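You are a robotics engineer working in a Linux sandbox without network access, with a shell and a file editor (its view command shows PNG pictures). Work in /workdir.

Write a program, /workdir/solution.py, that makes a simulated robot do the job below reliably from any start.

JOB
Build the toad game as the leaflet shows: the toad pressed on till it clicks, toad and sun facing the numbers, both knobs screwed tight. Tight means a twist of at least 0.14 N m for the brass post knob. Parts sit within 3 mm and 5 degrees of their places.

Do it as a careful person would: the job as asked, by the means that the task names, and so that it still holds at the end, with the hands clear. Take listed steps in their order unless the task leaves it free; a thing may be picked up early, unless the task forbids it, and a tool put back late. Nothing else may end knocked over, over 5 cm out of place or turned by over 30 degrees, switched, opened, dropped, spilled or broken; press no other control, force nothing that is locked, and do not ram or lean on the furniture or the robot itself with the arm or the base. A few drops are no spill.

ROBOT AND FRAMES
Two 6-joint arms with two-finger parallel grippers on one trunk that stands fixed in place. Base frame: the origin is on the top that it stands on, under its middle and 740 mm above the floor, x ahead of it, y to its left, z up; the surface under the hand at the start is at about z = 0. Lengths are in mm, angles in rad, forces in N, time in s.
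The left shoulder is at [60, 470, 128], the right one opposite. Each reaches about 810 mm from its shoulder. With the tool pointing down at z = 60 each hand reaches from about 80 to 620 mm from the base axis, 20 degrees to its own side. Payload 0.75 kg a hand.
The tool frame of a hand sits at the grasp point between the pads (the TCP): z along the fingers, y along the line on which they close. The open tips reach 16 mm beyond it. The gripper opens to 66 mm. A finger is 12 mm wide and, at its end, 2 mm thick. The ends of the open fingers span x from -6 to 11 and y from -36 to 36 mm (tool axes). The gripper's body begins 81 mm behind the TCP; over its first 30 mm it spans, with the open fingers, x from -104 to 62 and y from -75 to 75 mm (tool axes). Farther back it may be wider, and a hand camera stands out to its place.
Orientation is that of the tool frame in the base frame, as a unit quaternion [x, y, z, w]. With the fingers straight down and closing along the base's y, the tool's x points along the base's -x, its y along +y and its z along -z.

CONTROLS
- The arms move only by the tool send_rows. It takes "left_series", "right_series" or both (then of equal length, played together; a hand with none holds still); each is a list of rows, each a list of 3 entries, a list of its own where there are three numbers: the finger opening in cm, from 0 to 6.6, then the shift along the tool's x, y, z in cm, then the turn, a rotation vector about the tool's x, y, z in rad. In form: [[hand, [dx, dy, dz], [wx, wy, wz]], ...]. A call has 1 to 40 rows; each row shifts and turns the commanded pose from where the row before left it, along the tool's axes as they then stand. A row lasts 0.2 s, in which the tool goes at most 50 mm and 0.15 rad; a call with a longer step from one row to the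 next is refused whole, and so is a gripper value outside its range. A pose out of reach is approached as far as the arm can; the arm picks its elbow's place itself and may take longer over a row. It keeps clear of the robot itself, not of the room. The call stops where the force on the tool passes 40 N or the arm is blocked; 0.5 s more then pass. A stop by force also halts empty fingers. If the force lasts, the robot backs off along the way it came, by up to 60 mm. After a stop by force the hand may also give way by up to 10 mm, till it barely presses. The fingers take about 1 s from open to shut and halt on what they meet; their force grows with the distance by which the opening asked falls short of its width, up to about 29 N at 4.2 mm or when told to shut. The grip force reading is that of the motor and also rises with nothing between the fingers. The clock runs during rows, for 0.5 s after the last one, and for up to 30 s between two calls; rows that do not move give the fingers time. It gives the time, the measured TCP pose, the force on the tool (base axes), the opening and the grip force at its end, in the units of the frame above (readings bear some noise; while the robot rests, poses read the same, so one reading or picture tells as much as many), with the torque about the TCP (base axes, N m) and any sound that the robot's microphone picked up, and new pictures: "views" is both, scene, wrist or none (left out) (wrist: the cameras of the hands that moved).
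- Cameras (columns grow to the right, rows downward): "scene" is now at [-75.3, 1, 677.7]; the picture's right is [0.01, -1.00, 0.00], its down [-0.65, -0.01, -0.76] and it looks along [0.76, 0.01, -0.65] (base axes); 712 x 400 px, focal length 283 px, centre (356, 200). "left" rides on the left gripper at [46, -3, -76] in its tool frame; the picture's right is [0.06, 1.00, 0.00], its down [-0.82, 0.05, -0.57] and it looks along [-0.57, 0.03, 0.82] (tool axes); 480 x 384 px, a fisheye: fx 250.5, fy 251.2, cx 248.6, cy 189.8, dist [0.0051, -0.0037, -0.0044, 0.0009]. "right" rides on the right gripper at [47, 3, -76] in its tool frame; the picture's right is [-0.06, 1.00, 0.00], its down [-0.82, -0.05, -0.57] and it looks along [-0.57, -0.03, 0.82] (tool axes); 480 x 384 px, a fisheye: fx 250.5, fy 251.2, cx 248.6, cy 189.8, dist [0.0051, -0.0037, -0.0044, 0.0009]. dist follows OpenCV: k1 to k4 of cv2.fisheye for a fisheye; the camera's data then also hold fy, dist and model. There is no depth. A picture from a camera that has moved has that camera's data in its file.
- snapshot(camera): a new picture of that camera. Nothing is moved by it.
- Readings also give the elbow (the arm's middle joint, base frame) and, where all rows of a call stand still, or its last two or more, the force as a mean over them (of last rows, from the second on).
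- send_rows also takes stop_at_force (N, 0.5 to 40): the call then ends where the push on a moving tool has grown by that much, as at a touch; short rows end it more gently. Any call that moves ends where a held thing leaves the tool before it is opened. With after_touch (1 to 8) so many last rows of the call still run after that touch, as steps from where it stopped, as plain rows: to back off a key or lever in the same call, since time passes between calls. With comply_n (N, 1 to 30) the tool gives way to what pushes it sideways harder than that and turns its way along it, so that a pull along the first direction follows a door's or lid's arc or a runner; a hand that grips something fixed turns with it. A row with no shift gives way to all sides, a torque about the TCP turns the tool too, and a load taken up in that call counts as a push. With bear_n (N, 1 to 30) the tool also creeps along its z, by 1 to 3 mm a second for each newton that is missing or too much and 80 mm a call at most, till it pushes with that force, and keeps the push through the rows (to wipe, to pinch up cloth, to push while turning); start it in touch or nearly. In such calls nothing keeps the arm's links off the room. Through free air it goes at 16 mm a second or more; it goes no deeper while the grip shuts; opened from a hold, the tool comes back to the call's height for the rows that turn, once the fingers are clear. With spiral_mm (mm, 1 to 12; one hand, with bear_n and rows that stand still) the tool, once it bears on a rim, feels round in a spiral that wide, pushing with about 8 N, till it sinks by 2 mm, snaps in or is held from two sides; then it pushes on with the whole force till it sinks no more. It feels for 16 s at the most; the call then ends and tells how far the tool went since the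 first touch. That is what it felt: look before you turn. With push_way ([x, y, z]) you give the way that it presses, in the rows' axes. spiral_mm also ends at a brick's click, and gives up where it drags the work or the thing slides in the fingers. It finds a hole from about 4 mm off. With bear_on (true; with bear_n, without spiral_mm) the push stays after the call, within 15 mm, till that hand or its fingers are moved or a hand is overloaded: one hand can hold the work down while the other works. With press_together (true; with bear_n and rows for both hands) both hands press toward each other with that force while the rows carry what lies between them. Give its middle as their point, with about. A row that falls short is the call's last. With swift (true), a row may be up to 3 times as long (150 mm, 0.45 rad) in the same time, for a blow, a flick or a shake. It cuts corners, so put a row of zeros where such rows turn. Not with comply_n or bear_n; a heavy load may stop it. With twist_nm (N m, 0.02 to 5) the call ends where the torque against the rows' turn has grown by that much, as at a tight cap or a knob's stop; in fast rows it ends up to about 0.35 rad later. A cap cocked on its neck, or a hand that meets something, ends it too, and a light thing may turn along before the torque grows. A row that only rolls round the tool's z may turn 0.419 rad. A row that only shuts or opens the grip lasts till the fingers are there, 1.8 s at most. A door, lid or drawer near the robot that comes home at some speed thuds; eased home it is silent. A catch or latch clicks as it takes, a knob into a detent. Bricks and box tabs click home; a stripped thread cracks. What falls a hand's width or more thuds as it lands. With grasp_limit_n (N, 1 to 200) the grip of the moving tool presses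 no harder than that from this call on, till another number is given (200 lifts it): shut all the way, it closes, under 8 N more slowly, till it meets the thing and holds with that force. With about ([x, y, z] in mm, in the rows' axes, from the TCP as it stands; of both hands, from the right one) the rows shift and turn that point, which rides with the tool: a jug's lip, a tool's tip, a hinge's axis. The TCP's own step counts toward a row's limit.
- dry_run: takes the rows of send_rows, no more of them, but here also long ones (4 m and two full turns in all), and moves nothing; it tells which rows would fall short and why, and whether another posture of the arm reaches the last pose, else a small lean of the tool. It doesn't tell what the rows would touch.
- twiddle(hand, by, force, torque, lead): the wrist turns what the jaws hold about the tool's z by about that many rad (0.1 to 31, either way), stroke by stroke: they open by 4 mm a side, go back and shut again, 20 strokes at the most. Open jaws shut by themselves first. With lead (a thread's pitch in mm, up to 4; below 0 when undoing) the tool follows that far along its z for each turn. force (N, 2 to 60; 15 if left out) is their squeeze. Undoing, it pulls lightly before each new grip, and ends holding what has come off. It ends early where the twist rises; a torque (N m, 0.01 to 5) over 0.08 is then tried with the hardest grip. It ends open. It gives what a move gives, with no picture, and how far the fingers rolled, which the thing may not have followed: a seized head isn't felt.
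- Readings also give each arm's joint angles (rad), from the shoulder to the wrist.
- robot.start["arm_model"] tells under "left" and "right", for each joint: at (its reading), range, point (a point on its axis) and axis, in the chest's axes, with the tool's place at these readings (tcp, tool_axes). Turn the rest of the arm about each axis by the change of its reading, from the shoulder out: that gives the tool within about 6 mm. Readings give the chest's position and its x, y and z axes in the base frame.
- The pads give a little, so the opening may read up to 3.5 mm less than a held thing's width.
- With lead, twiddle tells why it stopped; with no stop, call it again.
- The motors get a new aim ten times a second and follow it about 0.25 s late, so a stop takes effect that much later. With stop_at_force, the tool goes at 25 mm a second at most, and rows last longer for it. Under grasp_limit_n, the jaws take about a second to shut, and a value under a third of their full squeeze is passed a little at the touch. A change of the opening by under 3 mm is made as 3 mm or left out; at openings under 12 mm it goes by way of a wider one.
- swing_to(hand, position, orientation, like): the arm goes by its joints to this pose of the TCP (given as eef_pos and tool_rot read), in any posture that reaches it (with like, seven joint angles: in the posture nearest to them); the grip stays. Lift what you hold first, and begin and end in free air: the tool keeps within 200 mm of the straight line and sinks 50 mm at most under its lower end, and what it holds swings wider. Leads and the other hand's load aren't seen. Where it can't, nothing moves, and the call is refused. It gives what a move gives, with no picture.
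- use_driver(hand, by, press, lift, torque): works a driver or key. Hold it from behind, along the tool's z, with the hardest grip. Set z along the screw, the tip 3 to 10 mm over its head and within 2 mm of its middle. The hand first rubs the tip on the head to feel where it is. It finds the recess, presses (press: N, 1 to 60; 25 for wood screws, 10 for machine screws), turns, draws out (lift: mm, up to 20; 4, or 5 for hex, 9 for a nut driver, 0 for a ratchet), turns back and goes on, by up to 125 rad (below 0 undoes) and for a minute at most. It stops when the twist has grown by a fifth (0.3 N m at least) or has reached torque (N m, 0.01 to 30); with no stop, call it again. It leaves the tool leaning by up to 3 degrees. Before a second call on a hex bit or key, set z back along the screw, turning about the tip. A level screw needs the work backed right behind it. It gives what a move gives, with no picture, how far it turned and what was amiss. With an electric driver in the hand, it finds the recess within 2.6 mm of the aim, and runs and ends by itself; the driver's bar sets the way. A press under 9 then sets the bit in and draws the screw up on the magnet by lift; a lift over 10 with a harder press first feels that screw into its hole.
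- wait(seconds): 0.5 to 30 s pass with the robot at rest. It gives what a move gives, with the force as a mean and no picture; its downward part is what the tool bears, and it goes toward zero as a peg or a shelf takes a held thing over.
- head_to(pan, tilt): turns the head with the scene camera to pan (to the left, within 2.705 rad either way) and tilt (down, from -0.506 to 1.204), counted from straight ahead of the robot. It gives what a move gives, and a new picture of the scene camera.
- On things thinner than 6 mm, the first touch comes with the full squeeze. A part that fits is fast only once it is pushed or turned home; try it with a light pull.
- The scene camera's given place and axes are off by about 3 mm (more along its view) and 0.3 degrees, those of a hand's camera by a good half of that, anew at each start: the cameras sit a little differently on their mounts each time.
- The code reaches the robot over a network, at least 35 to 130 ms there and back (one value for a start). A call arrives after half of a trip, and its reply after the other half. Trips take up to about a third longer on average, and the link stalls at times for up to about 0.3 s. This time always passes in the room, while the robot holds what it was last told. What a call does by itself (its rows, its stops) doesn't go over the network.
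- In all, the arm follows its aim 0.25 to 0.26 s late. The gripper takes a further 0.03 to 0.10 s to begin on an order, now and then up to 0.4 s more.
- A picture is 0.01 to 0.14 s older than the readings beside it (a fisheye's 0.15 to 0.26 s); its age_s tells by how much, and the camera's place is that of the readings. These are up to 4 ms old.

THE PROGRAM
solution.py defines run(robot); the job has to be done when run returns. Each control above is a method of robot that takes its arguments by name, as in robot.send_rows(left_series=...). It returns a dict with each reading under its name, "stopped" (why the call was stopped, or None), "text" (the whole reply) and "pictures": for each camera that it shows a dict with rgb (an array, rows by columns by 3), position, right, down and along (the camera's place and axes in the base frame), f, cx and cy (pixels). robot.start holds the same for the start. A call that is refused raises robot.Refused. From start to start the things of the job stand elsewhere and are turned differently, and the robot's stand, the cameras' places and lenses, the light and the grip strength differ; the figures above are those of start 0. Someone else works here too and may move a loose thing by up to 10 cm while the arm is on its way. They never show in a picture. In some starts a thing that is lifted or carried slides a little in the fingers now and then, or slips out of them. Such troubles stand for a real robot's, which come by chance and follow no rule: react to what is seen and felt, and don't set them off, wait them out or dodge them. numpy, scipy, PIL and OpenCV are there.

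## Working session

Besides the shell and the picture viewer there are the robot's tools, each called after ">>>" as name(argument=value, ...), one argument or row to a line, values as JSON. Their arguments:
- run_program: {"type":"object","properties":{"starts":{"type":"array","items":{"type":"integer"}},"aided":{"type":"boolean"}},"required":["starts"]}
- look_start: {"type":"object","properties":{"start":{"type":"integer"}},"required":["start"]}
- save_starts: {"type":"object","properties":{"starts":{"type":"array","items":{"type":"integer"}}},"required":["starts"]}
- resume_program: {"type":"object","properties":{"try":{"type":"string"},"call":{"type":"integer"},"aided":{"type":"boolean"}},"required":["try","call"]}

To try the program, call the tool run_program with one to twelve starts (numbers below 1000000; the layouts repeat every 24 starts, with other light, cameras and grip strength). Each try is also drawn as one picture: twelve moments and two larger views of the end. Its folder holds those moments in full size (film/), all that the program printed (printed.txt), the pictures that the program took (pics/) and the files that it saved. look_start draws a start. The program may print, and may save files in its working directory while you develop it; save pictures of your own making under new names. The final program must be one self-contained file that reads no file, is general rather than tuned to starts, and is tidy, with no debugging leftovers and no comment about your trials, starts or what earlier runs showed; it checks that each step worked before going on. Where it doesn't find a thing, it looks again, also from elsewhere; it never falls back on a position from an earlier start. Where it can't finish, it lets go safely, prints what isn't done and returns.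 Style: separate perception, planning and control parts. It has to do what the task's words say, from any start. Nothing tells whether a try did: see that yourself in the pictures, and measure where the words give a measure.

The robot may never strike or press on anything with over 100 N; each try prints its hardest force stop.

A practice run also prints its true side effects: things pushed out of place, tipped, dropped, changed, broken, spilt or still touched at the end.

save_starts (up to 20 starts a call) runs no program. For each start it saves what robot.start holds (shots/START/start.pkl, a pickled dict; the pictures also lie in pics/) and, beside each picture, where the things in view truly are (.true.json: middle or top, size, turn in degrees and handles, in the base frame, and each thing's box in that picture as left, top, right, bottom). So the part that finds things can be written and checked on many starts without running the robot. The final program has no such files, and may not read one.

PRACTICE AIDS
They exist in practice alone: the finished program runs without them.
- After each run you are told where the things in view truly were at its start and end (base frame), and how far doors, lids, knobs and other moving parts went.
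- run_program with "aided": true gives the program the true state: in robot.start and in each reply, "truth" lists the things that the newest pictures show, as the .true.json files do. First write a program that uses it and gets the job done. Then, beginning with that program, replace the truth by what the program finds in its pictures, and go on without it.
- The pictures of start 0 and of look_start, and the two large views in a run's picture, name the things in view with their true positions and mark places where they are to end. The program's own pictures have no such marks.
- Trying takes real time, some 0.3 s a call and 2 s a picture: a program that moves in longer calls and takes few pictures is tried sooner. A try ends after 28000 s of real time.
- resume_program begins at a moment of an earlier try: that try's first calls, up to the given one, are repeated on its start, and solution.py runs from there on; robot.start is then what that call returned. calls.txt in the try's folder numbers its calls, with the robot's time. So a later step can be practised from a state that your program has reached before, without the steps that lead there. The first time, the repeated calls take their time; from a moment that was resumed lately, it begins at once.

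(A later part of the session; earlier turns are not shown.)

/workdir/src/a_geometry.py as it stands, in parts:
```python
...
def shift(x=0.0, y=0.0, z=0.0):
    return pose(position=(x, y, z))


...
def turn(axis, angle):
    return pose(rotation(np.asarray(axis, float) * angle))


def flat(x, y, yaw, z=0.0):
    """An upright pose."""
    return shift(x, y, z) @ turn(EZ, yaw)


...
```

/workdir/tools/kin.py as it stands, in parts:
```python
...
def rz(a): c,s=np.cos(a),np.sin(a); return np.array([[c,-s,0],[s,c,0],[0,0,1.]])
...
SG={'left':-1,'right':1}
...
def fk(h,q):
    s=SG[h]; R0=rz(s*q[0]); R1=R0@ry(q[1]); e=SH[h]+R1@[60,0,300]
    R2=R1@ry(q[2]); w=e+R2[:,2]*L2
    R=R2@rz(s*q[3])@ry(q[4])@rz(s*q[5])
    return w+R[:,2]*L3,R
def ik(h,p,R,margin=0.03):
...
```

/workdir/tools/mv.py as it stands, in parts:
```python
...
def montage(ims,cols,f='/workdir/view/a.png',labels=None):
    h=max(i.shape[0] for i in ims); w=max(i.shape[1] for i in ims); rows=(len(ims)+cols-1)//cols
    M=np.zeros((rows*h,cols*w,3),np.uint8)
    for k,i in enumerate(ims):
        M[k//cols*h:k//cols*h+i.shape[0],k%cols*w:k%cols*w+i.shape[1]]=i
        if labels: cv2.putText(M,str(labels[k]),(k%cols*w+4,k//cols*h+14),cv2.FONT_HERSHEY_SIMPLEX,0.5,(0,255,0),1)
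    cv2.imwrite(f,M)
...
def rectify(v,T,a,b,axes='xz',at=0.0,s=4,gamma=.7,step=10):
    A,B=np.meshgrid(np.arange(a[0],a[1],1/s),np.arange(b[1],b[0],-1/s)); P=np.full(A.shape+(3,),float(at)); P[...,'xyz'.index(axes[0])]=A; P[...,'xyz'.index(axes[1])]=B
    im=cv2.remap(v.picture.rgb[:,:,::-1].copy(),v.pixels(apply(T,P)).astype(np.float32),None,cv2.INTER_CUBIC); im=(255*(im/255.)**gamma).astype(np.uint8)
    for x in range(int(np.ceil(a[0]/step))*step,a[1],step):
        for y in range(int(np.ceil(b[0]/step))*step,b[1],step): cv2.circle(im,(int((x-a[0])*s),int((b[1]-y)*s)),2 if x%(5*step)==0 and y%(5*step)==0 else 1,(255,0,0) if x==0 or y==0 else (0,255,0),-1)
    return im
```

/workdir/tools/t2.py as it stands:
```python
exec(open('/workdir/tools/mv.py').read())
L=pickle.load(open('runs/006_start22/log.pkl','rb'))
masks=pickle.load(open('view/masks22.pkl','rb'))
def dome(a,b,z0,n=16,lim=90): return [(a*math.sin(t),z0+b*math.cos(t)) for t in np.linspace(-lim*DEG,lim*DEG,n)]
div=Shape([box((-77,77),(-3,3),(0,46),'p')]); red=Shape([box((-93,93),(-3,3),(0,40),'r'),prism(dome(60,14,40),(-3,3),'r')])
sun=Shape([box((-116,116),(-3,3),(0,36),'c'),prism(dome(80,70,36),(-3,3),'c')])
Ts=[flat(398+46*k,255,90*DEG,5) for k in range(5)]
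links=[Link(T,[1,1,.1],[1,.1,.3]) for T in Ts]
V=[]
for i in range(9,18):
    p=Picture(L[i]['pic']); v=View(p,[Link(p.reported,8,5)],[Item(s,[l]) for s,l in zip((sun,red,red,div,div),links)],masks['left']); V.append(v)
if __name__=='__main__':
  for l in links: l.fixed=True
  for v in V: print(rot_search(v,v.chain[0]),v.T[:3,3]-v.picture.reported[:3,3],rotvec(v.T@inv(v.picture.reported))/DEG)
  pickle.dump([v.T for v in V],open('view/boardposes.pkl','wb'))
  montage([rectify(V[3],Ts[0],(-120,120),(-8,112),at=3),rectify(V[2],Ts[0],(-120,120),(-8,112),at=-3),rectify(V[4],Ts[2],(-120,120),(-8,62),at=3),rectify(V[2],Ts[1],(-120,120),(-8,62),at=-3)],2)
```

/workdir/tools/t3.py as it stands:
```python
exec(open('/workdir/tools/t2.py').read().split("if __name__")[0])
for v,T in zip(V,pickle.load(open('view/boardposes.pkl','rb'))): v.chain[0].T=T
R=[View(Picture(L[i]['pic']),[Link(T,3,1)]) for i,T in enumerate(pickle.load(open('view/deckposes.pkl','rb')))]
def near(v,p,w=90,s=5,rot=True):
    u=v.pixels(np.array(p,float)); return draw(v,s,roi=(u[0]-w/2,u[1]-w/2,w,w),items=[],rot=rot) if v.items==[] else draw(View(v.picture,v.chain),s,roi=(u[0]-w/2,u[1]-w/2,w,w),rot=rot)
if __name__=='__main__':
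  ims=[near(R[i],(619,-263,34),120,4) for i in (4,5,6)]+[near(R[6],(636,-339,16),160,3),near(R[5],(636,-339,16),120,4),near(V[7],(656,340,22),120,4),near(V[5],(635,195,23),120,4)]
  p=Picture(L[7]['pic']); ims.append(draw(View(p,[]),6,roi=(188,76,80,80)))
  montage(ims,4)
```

```bash
cd /workdir; cat > tools/plot.py <<'E'
import numpy as np,cv2
COL=[(0,0,0),(0,0,255),(255,0,0),(0,150,0),(200,0,200),(0,160,200)]
def plot(series,w=310,h=230,title=''):
    im=np.full((h,w,3),255,np.uint8); lo=min(np.min(s) for s in series); hi=max(np.max(s) for s in series)+1e-9
    st=10**np.floor(np.log10((hi-lo)/2)); st*=2 if (hi-lo)/st>10 else 1
    Y=lambda v:int(h-6-(v-lo)/(hi-lo)*(h-14))
    for v in np.arange(np.ceil(lo/st)*st,hi,st): cv2.line(im,(22,Y(v)),(w,Y(v)),(220,220,220),1); cv2.putText(im,'%g'%round(v,4),(0,Y(v)+3),0,.3,(0,0,0),1)
    for s,c in zip(series,COL):
        P=[(int(24+i*(w-28)/max(len(s)-1,1)),Y(v)) for i,v in enumerate(s)]
        cv2.polylines(im,[np.array(P)],False,c,1); [cv2.circle(im,p,1,c,-1) for p in P]
    cv2.putText(im,title,(30,10),0,.35,(0,0,0),1)
    return im
def grid(ims,cols,f='/workdir/view/a.png'):
    while len(ims)%cols: ims.append(ims[0]*0)
    cv2.imwrite(f,np.vstack([np.hstack(ims[i:i+cols]) for i in range(0,len(ims),cols)]))
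E
cat > tools/t4.py <<'E'
import pickle,numpy as np,sys
from plot import *
ims=[]
for i,(s,h) in enumerate([(22,'left'),(3,'right')]):
  L=pickle.load(open(f'runs/009_start{s}/servo.pkl','rb'))
  for k in (0,1):
    l=[x for x in L if x['k']==k]; c=np.array([x[h][0] for x in l]); m=np.array([x[h][1] for x in l])
    for j in range(6): ims.append(plot([(c[:,j]-c[0,j])*1e3,(m[:,j]-c[0,j])*1e3,(m[:,j]-c[:,j])*1e3],title=f'{s}{h} {k} q{j}'))
grid(ims,6)
print(np.diff([x['t'] for x in l]).round(2))
E
python tools/t4.py
```

```text
[0.8 0.8 0.9 0.8 0.9 0.8 0.8 0.9 0.8 0.8 1.  0.9 0.9 0.9 0.8 0.9 0.8 0.8
 0.8 0.8 0.8 0.9 0.8 0.9 1.1 1.6 2.6 4.6 8.6 0.8 1.2 1.  1.2 0.8 1.2 0.8
 1.2 0.8 1.2 0.9 1.2 0.8 1.2 3.6 3.7]
```

View /workdir/view/a.png

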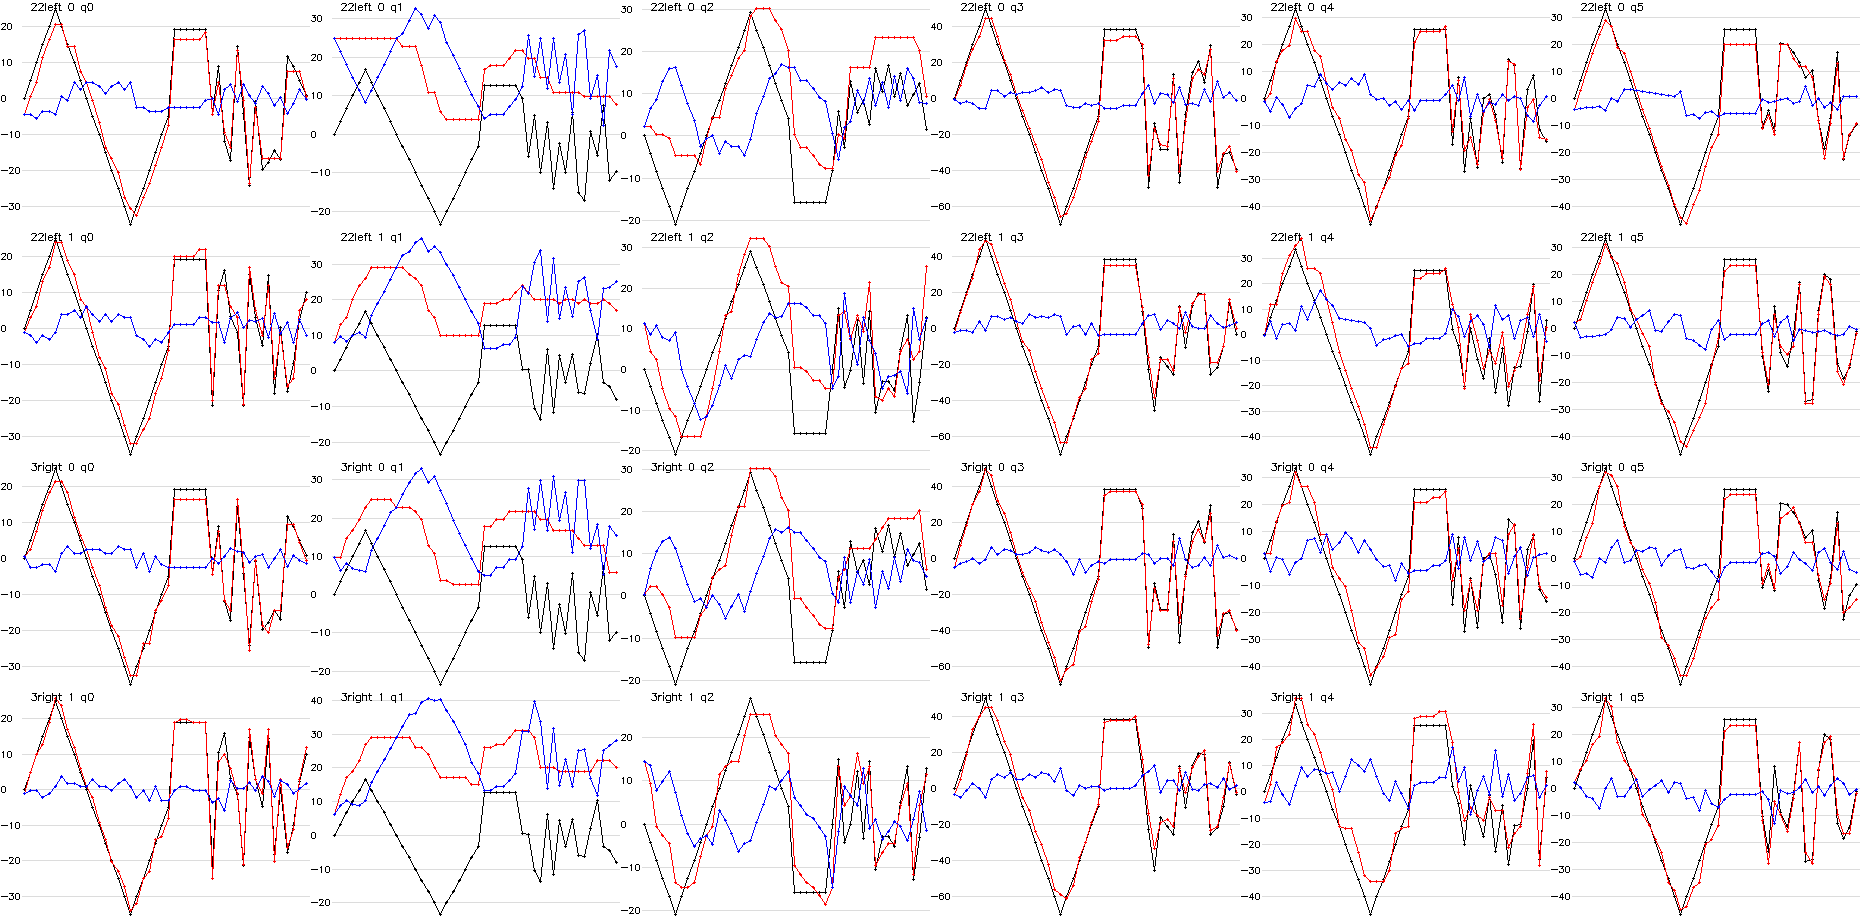

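```bash
cd /workdir; cat > tools/t4.py <<'E'
import pickle,numpy as np,sys
from plot import *
from kin import *
np.set_printoptions(suppress=True,precision=1,linewidth=200)
L=pickle.load(open(f'runs/009_start22/servo.pkl','rb')); h='left'
l=[x for x in L if x['k']==1]; c=np.array([x[h][0] for x in l]); m=np.array([x[h][1] for x in l])
for x in l[:31]:
    p,R=fk(h,x[h][1]); pc,Rc=fk(h,x[h][0])
    print(x['tag'],(x[h][1]/(2*np.pi/4096)),np.array(x[h][2]),p-x[h][2],'err',(x[h][1]-x[h][0])*1e3,x[h][4])
E
python tools/t4.py
```

```text
tri [ 556.1  334.4  595.2 -207.3  944.6  555.4] [466.4  98.5 220.7] [ 0.4 -0.2 -0.3] err [-1.1  8.  11.4 -2.4 -0.1  2. ] [-2.0, 1.9, 0.2]
tri [ 558.7  337.7  590.6 -200.1  952.4  556.1] [463.   96.1 218.8] [ 0.3 -0.1  0. ] err [-2.1  9.7  8.5 -1.4  5.3 -3.7] [-7.0, 7.7, -3.9]
tri [ 560.6  339.   589.3 -193.6  952.4  560.6] [460.6  93.1 217.8] [0.5 0.  0. ] err [-4.1  8.4 10.7 -1.4 -1.4 -3.3] [-2.4, 3.1, -1.9]
tri [ 565.2  342.2  584.8 -187.7  960.2  565.2] [456.4  89.8 216.1] [0.3 0.1 0.3] err [-2.1 10.   7.9 -2.4  3.9 -3. ] [-6.7, 7.6, -3.7]
tri [ 567.8  344.9  581.5 -177.3  964.8  569.8] [452.3  86.4 215.1] [ 0.4  0.1 -0.3] err [-3.1 10.7  7.   3.6  4.3 -2.7] [-7.4, 7.5, -4.5]
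tri [ 572.4  346.2  580.2 -174.1  967.4  574.3] [449.   83.9 214.5] [ 0.1 -0.5 -0.6] err [-1.1  9.4  9.2 -1.4  1.6 -2.3] [-5.0, 7.1, -3.5]
tri [ 572.4  348.1  576.9 -175.4  969.4  571.1] [449.7  83.5 214.4] [-0.  -0.2 -0.5] err [ 3.9 15.7  0.   6.6 11.3 -0.7] [-6.7, 8.2, -4.7]
tri [ 569.1  348.1  576.9 -181.9  961.6  569.8] [453.9  85.  215.6] [ 0.6 -0.2 -0.6] err [ 3.9 19.  -4.1  6.6  5.9  4. ] [3.2, -4.7, 2.4]
tri [ 566.5  348.1  576.9 -189.7  961.6  565.2] [457.4  88.1 216. ] [ 0.3 -0.2 -0.3] err [ 4.9 22.4 -8.3  4.6 12.6  3.7] [-2.2, 0.8, -1.7]
tri [ 561.9  348.1  576.9 -195.6  960.2  558.7] [461.5  91.8 216.5] [ 0.4 -0.2 -0.2] err [  2.9  25.7 -12.5   5.6  17.3   0.3] [-1.4, 1.3, 0.3]
tri [ 560.6  348.1  580.2 -203.4  953.7  556.1] [464.9  93.1 216.1] [ 0.1 -0.2 -0.3] err [  5.9  29.  -11.6   3.6  13.9   3. ] [4.6, -3.6, 1.5]
tri [ 556.1  348.1  584.8 -210.6  947.9  552.8] [469.1  96.4 215.3] [ 0.5  0.2 -0.8] err [ 3.9 32.4 -8.8  2.6 11.6  4.7] [5.2, -6.4, 3.9]
tri [ 551.5  346.8  590.6 -213.8  940.   549.6] [472.8  99.3 213. ] [0.6 0.1 0.4] err [ 1.9 33.7 -4.   7.6  6.3  6.3] [7.4, -9.3, 2.8]
tri [ 549.6  346.2  596.5 -221.6  935.5  540.4] [476.4 102.8 212.6] [-0.3 -0.6 -0.7] err [ 3.9 36.   0.9  5.6  5.9 -1. ] [7.2, -7.3, 2.5]
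tri [ 545.   344.9  597.1 -227.5  930.9  535.9] [480.6 105.9 213.7] [-0.1 -0.4 -0.1] err [ 1.9 37.4 -2.3  6.6  5.6 -1.3] [8.4, -10.0, 3.4]
tri [ 543.   340.3  603.  -234.7  926.3  533.9] [482.5 109.4 216.1] [ 0.1 -0.8 -0.6] err [ 3.9 33.7  2.5  5.6  5.3  2.3] [8.1, -9.6, 3.2]
tri [ 539.1  339.   606.3 -239.9  921.8  531.3] [485.8 111.7 216.3] [ 0.2  0.1 -0.6] err [ 2.9 35.   3.4  7.6  4.9  5. ] [6.2, -7.7, 2.6]
tri [ 535.9  335.7  608.9 -247.1  915.9  526.7] [489.4 114.9 218.3] [ 0.2 -0.1  0.1] err [ 2.9 33.4  3.2  6.6  2.6  4.7] [5.7, -6.5, -0.2]
tri [ 535.9  335.7  608.9 -247.1  915.9  525.4] [489.3 115.  218.5] [ 0.3 -0.2 -0.1] err [-2.1 30.   7.4 -3.4 -4.1 -4. ] [3.4, -3.0, 0.1]
tri [ 538.5  335.7  608.9 -237.9  921.8  529.3] [485.2 112.8 217.2] [ 0.1 -0.3 -0.3] err [-3.1 26.7 11.5  0.6 -1.7 -4.7] [0.1, -0.2, -2.2]
tri [ 540.4  335.7  607.6 -230.8  926.3  532.6] [481.9 110.7 217. ] [ 0.2 -0.  -0.5] err [-5.1 23.4 13.7  1.6 -1.4 -6.3] [-2.9, 3.3, -3.7]
tri [ 545.   335.7  604.3 -227.5  931.6  535.9] [478.1 108.  218.1] [ 0.4 -0.3 -0.6] err [-3.1 20.  12.9 -3.4 -0.1 -8. ] [-4.2, 4.6, -4.6]
tri [ 547.6  335.7  601.7 -217.1  936.1  545. ] [474.4 105.4 217.6] [ 0.  -0.8 -0.2] err [-4.1 16.7 13.   2.6  0.3 -0.7] [-4.6, 5.0, -4.0]
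tri [ 552.8  335.7  601.1 -215.1  937.4  551.5] [470.8 101.4 218.4] [ 0.1 -0.3 -0.9] err [-1.1 13.4 16.2 -4.4 -4.4  2.7] [-4.7, 4.2, -2.9]
step [ 569.8  341.6  588.  -183.2  958.9  567.8] [452.4  86.8 215.8] [ 0.4 -0.3 -0.8] err [ 0.9  6.4 16.2 -3.4 -3.4 -4.3] [-6.3, 6.8, -3.4]
wait [ 569.8  341.6  588.  -183.2  958.9  569.1] [452.2  86.8 215.8] [ 0.6 -0.3 -0.8] err [ 0.9  6.4 16.2 -3.4 -3.4 -2.3] [-4.9, 7.1, -2.4]
wait [ 569.8  341.6  587.4 -183.2  960.2  569.1] [452.2  86.6 215.8] [ 0.4  0.1 -0.6] err [ 0.9  6.4 15.2 -3.4 -1.4 -2.3] [-4.7, 5.4, -1.8]
wait [ 569.8  342.2  586.1 -183.2  960.2  569.1] [452.2  86.4 215.8] [ 0.6  0.  -0.4] err [ 0.9  7.4 13.2 -3.4 -1.4 -2.3] [-4.1, 5.0, -2.3]
wait [ 571.1  342.2  586.1 -183.2  960.2  569.1] [452.1  86.  215.5] [-0.  -0.4 -0.1] err [ 2.9  7.4 13.2 -3.4 -1.4 -2.3] [-2.7, 4.2, -1.0]
wait [ 571.1  343.6  584.8 -183.2  961.6  569.1] [452.   85.6 215.1] [ 0.1 -0.  -0.2] err [ 2.9  9.4 11.2 -3.4  0.6 -2.3] [-1.6, 2.6, -0.4]
rand [ 543.7  344.9  584.8 -198.2  952.4  548.2] [472.7 103.7 216.5] [ 0.2 -0.4 -0.8] err [ 1.4 23.7 -4.6  2.7 10.   1.5] [3.6, -3.6, 2.4]
```

```bash
cd /workdir; cat > tools/t4.py <<'E'
import pickle,numpy as np,sys
from plot import *
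from kin import *
ims=[]
for i,(s,h) in enumerate([(22,'left'),(3,'right')]):
  L=pickle.load(open(f'runs/009_start{s}/servo.pkl','rb'))
  for k in (0,1):
    l=[x for x in L if x['k']==k][:30]; c=np.array([x[h][0] for x in l]); m=np.array([ik(h,np.array(x[h][2]),Rot.from_quat(x[h][3]).as_matrix()) for x in l]); e=np.array([x[h][1] for x in l])
    for j in range(6): ims.append(plot([(c[:,j]-c[0,j])*3e2,(m[:,j]-c[:,j])*1e3,(e[:,j]-c[:,j])*1e3],title=f'{s}{h} {k} q{j}'))
grid(ims,6)
st=pickle.load(open('shots/3/start.pkl','rb')); print({k:v for k,v in st['pictures']['left'].items() if k!='rgb'}); print(st['arm_model']['left'])
E
python tools/t4.py
```

```text
{'position': array([293.5, 702.3, 304.1]), 'right': array([-0.065 ,  0.9978, -0.0166]), 'down': array([0.8304, 0.0633, 0.5536]), 'along': array([ 0.5533,  0.0222, -0.8326]), 'f': 250.5, 'cx': 248.6, 'cy': 189.8, 'fy': 251.2, 'dist': array([ 0.0051, -0.0037, -0.0044,  0.0009]), 'model': 'fisheye', 'age_s': 0.205}
{'at': [-0.69813, 0.03246, 0.0, 1.53467, -0.00279, 1.60518, -0.69464], 'range': [[-3.05433, 3.05433], [-1.81514, 1.22173], [0.0, 0.0], [0.03491, 3.10669], [-3.05433, 3.05433], [-1.8326, 2.19911], [-3.05433, 3.05433]], 'point': [[60.0, 470.0, -48.0], [60.0, 470.0, 0.0], [60.0, 470.0, 0.0], [113.0, 514.5, 297.9], [266.2, 643.1, 298.7], [342.8, 707.3, 299.1], [340.2, 705.5, 194.4]], 'axis': [[0.0, 0.0, -1.0], [-0.6428, 0.766, 0.0], [0.0, 0.0, 0.0], [-0.6428, 0.766, 0.0], [-0.766, -0.6428, -0.0038], [-0.6428, 0.766, 0.0029], [0.0252, 0.0174, 0.9995]], 'slides': [False, False, False, False, False, False, False], 'tcp': [337.9, 703.9, 99.4], 'tool_axes': [[-0.9997, -0.0041, 0.0245], [-0.0045, 0.9998, -0.0173], [-0.0244, -0.0174, -0.9996]]}
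```

View /workdir/view/a.png

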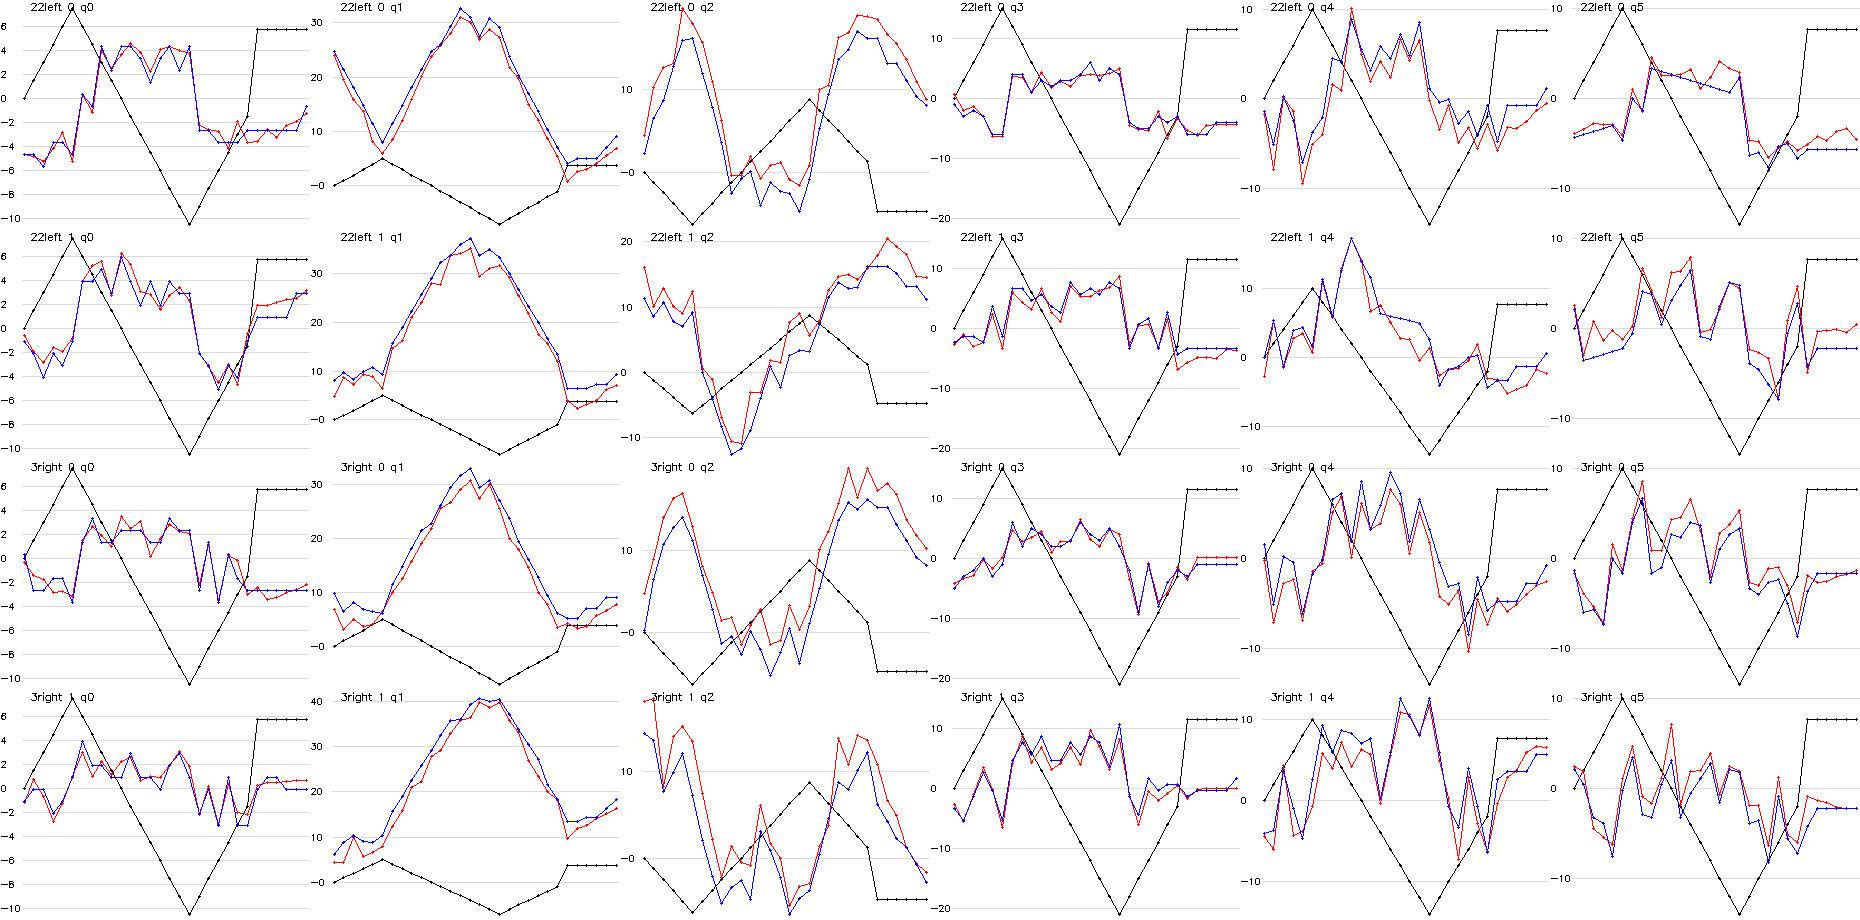

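```bash
cd /workdir; sed -n 3,5p runs/009_start22/calls.txt | cut -c1-600; cat > tools/t4.py <<'E'
import pickle,numpy as np,sys
from plot import *
from kin import *
ims=[]
for i,(s,h) in enumerate([(22,'left'),(22,'right'),(3,'left'),(3,'right')]):
  L=pickle.load(open(f'runs/009_start{s}/servo.pkl','rb'))
  for k in (1,):
    l=[x for x in L if x['k']==k][:30]; E=[]
    for x in l:
        p,R=fk(h,x[h][0]); A=rz(SG[h]*x[h][0][0]); E.append(np.r_[A.T@(x[h][2]-p),1e3*A.T@Rot.from_matrix(Rot.from_quat(x[h][3]).as_matrix()@R.T).as_rotvec()])
    E=np.array(E)
    for j in range(6): ims.append(plot([E[:,j]],title=f'{s}{h} {k} '+'rad tan z wr wt wz'.split()[j]))
grid(ims,6)
E
python tools/t4.py
```

```text
3 3.4 s send_rows
4 4.2 s send_rows
5 5.0 s send_rows
```

View /workdir/view/a.png

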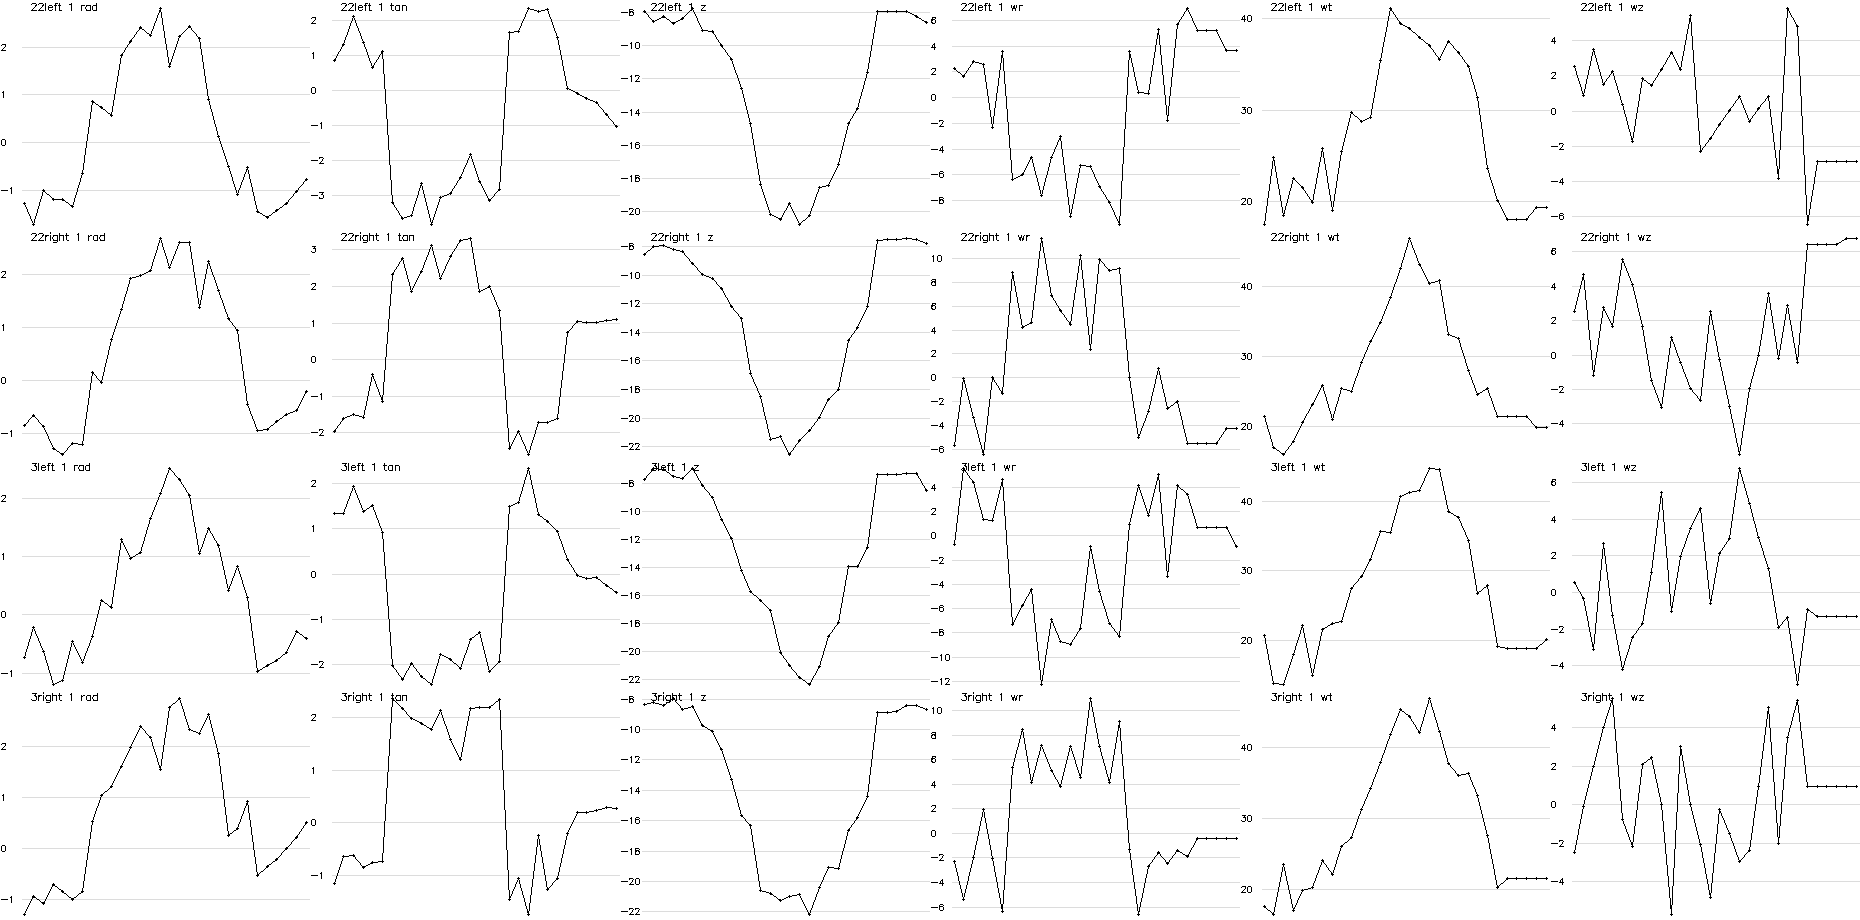

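```bash
cd /workdir; cat > tools/t5.py <<'E'
exec(open('/workdir/tools/t3.py').read().split("if __name__")[0])
T=flat(520,255,90*DEG)
montage([rectify(V[1],T,(60,160),(60,160),'xy',11,s=5),rectify(V[8],T,(60,160),(-10,30),'yz',130,s=5),rectify(V[7],T,(60,160),(-160,-60),'xy',11,s=5),rectify(V[7],T,(-160,-60),(-10,30),'yz',130,s=5),
 rectify(V[7],shift(656,340,22)@turn(EZ,176*DEG),(-50,50),(-30,30),'xz',-5,s=5),rectify(V[7],shift(656,340,22)@turn(EZ,176*DEG),(-50,50),(-30,30),'xz',5,s=5),rectify(R[6],flat(636,-339,155*DEG,16),(-50,50),(-30,30),'xy',0,s=5),rectify(R[6],flat(636,-339,155*DEG,16),(-50,50),(-30,30),'xy',10.5,s=5)],4)
E
python tools/t5.py
```

```text
Traceback (most recent call last):
  File "/workdir/tools/t5.py", line 1, in <module>
    exec(open('/workdir/tools/t3.py').read().split("if __name__")[0])
    ~~~~^^^^^^^^^^^^^^^^^^^^^^^^^^^^^^^^^^^^^^^^^^^^^^^^^^^^^^^^^^^^^
  File "<string>", line 1
    exec(open('/workdir/tools/t2.py').read().split("
                                                   ^
SyntaxError: unterminated string literal (detected at line 1)
```

View /workdir/view/a.png

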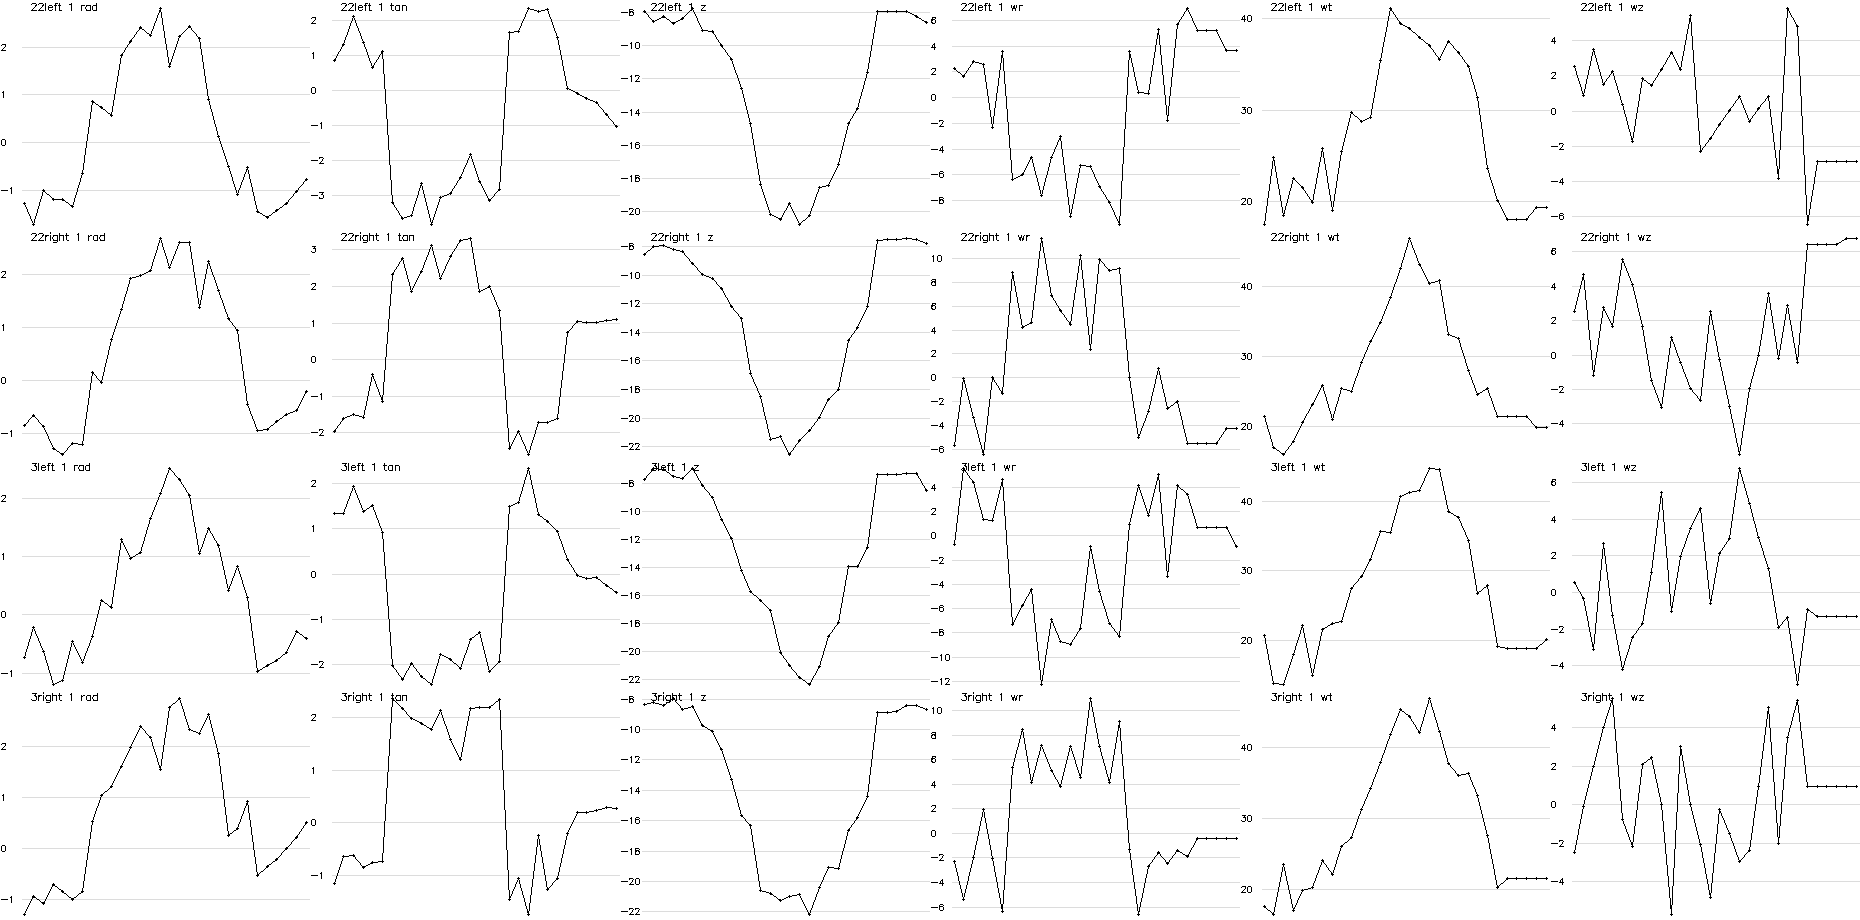

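```bash
cd /workdir; sed -i 's/split("if __name__")/split("\\nif __name__")/' tools/t3.py tools/t5.py; python tools/t5.py && echo ok
```

```text
ok
```

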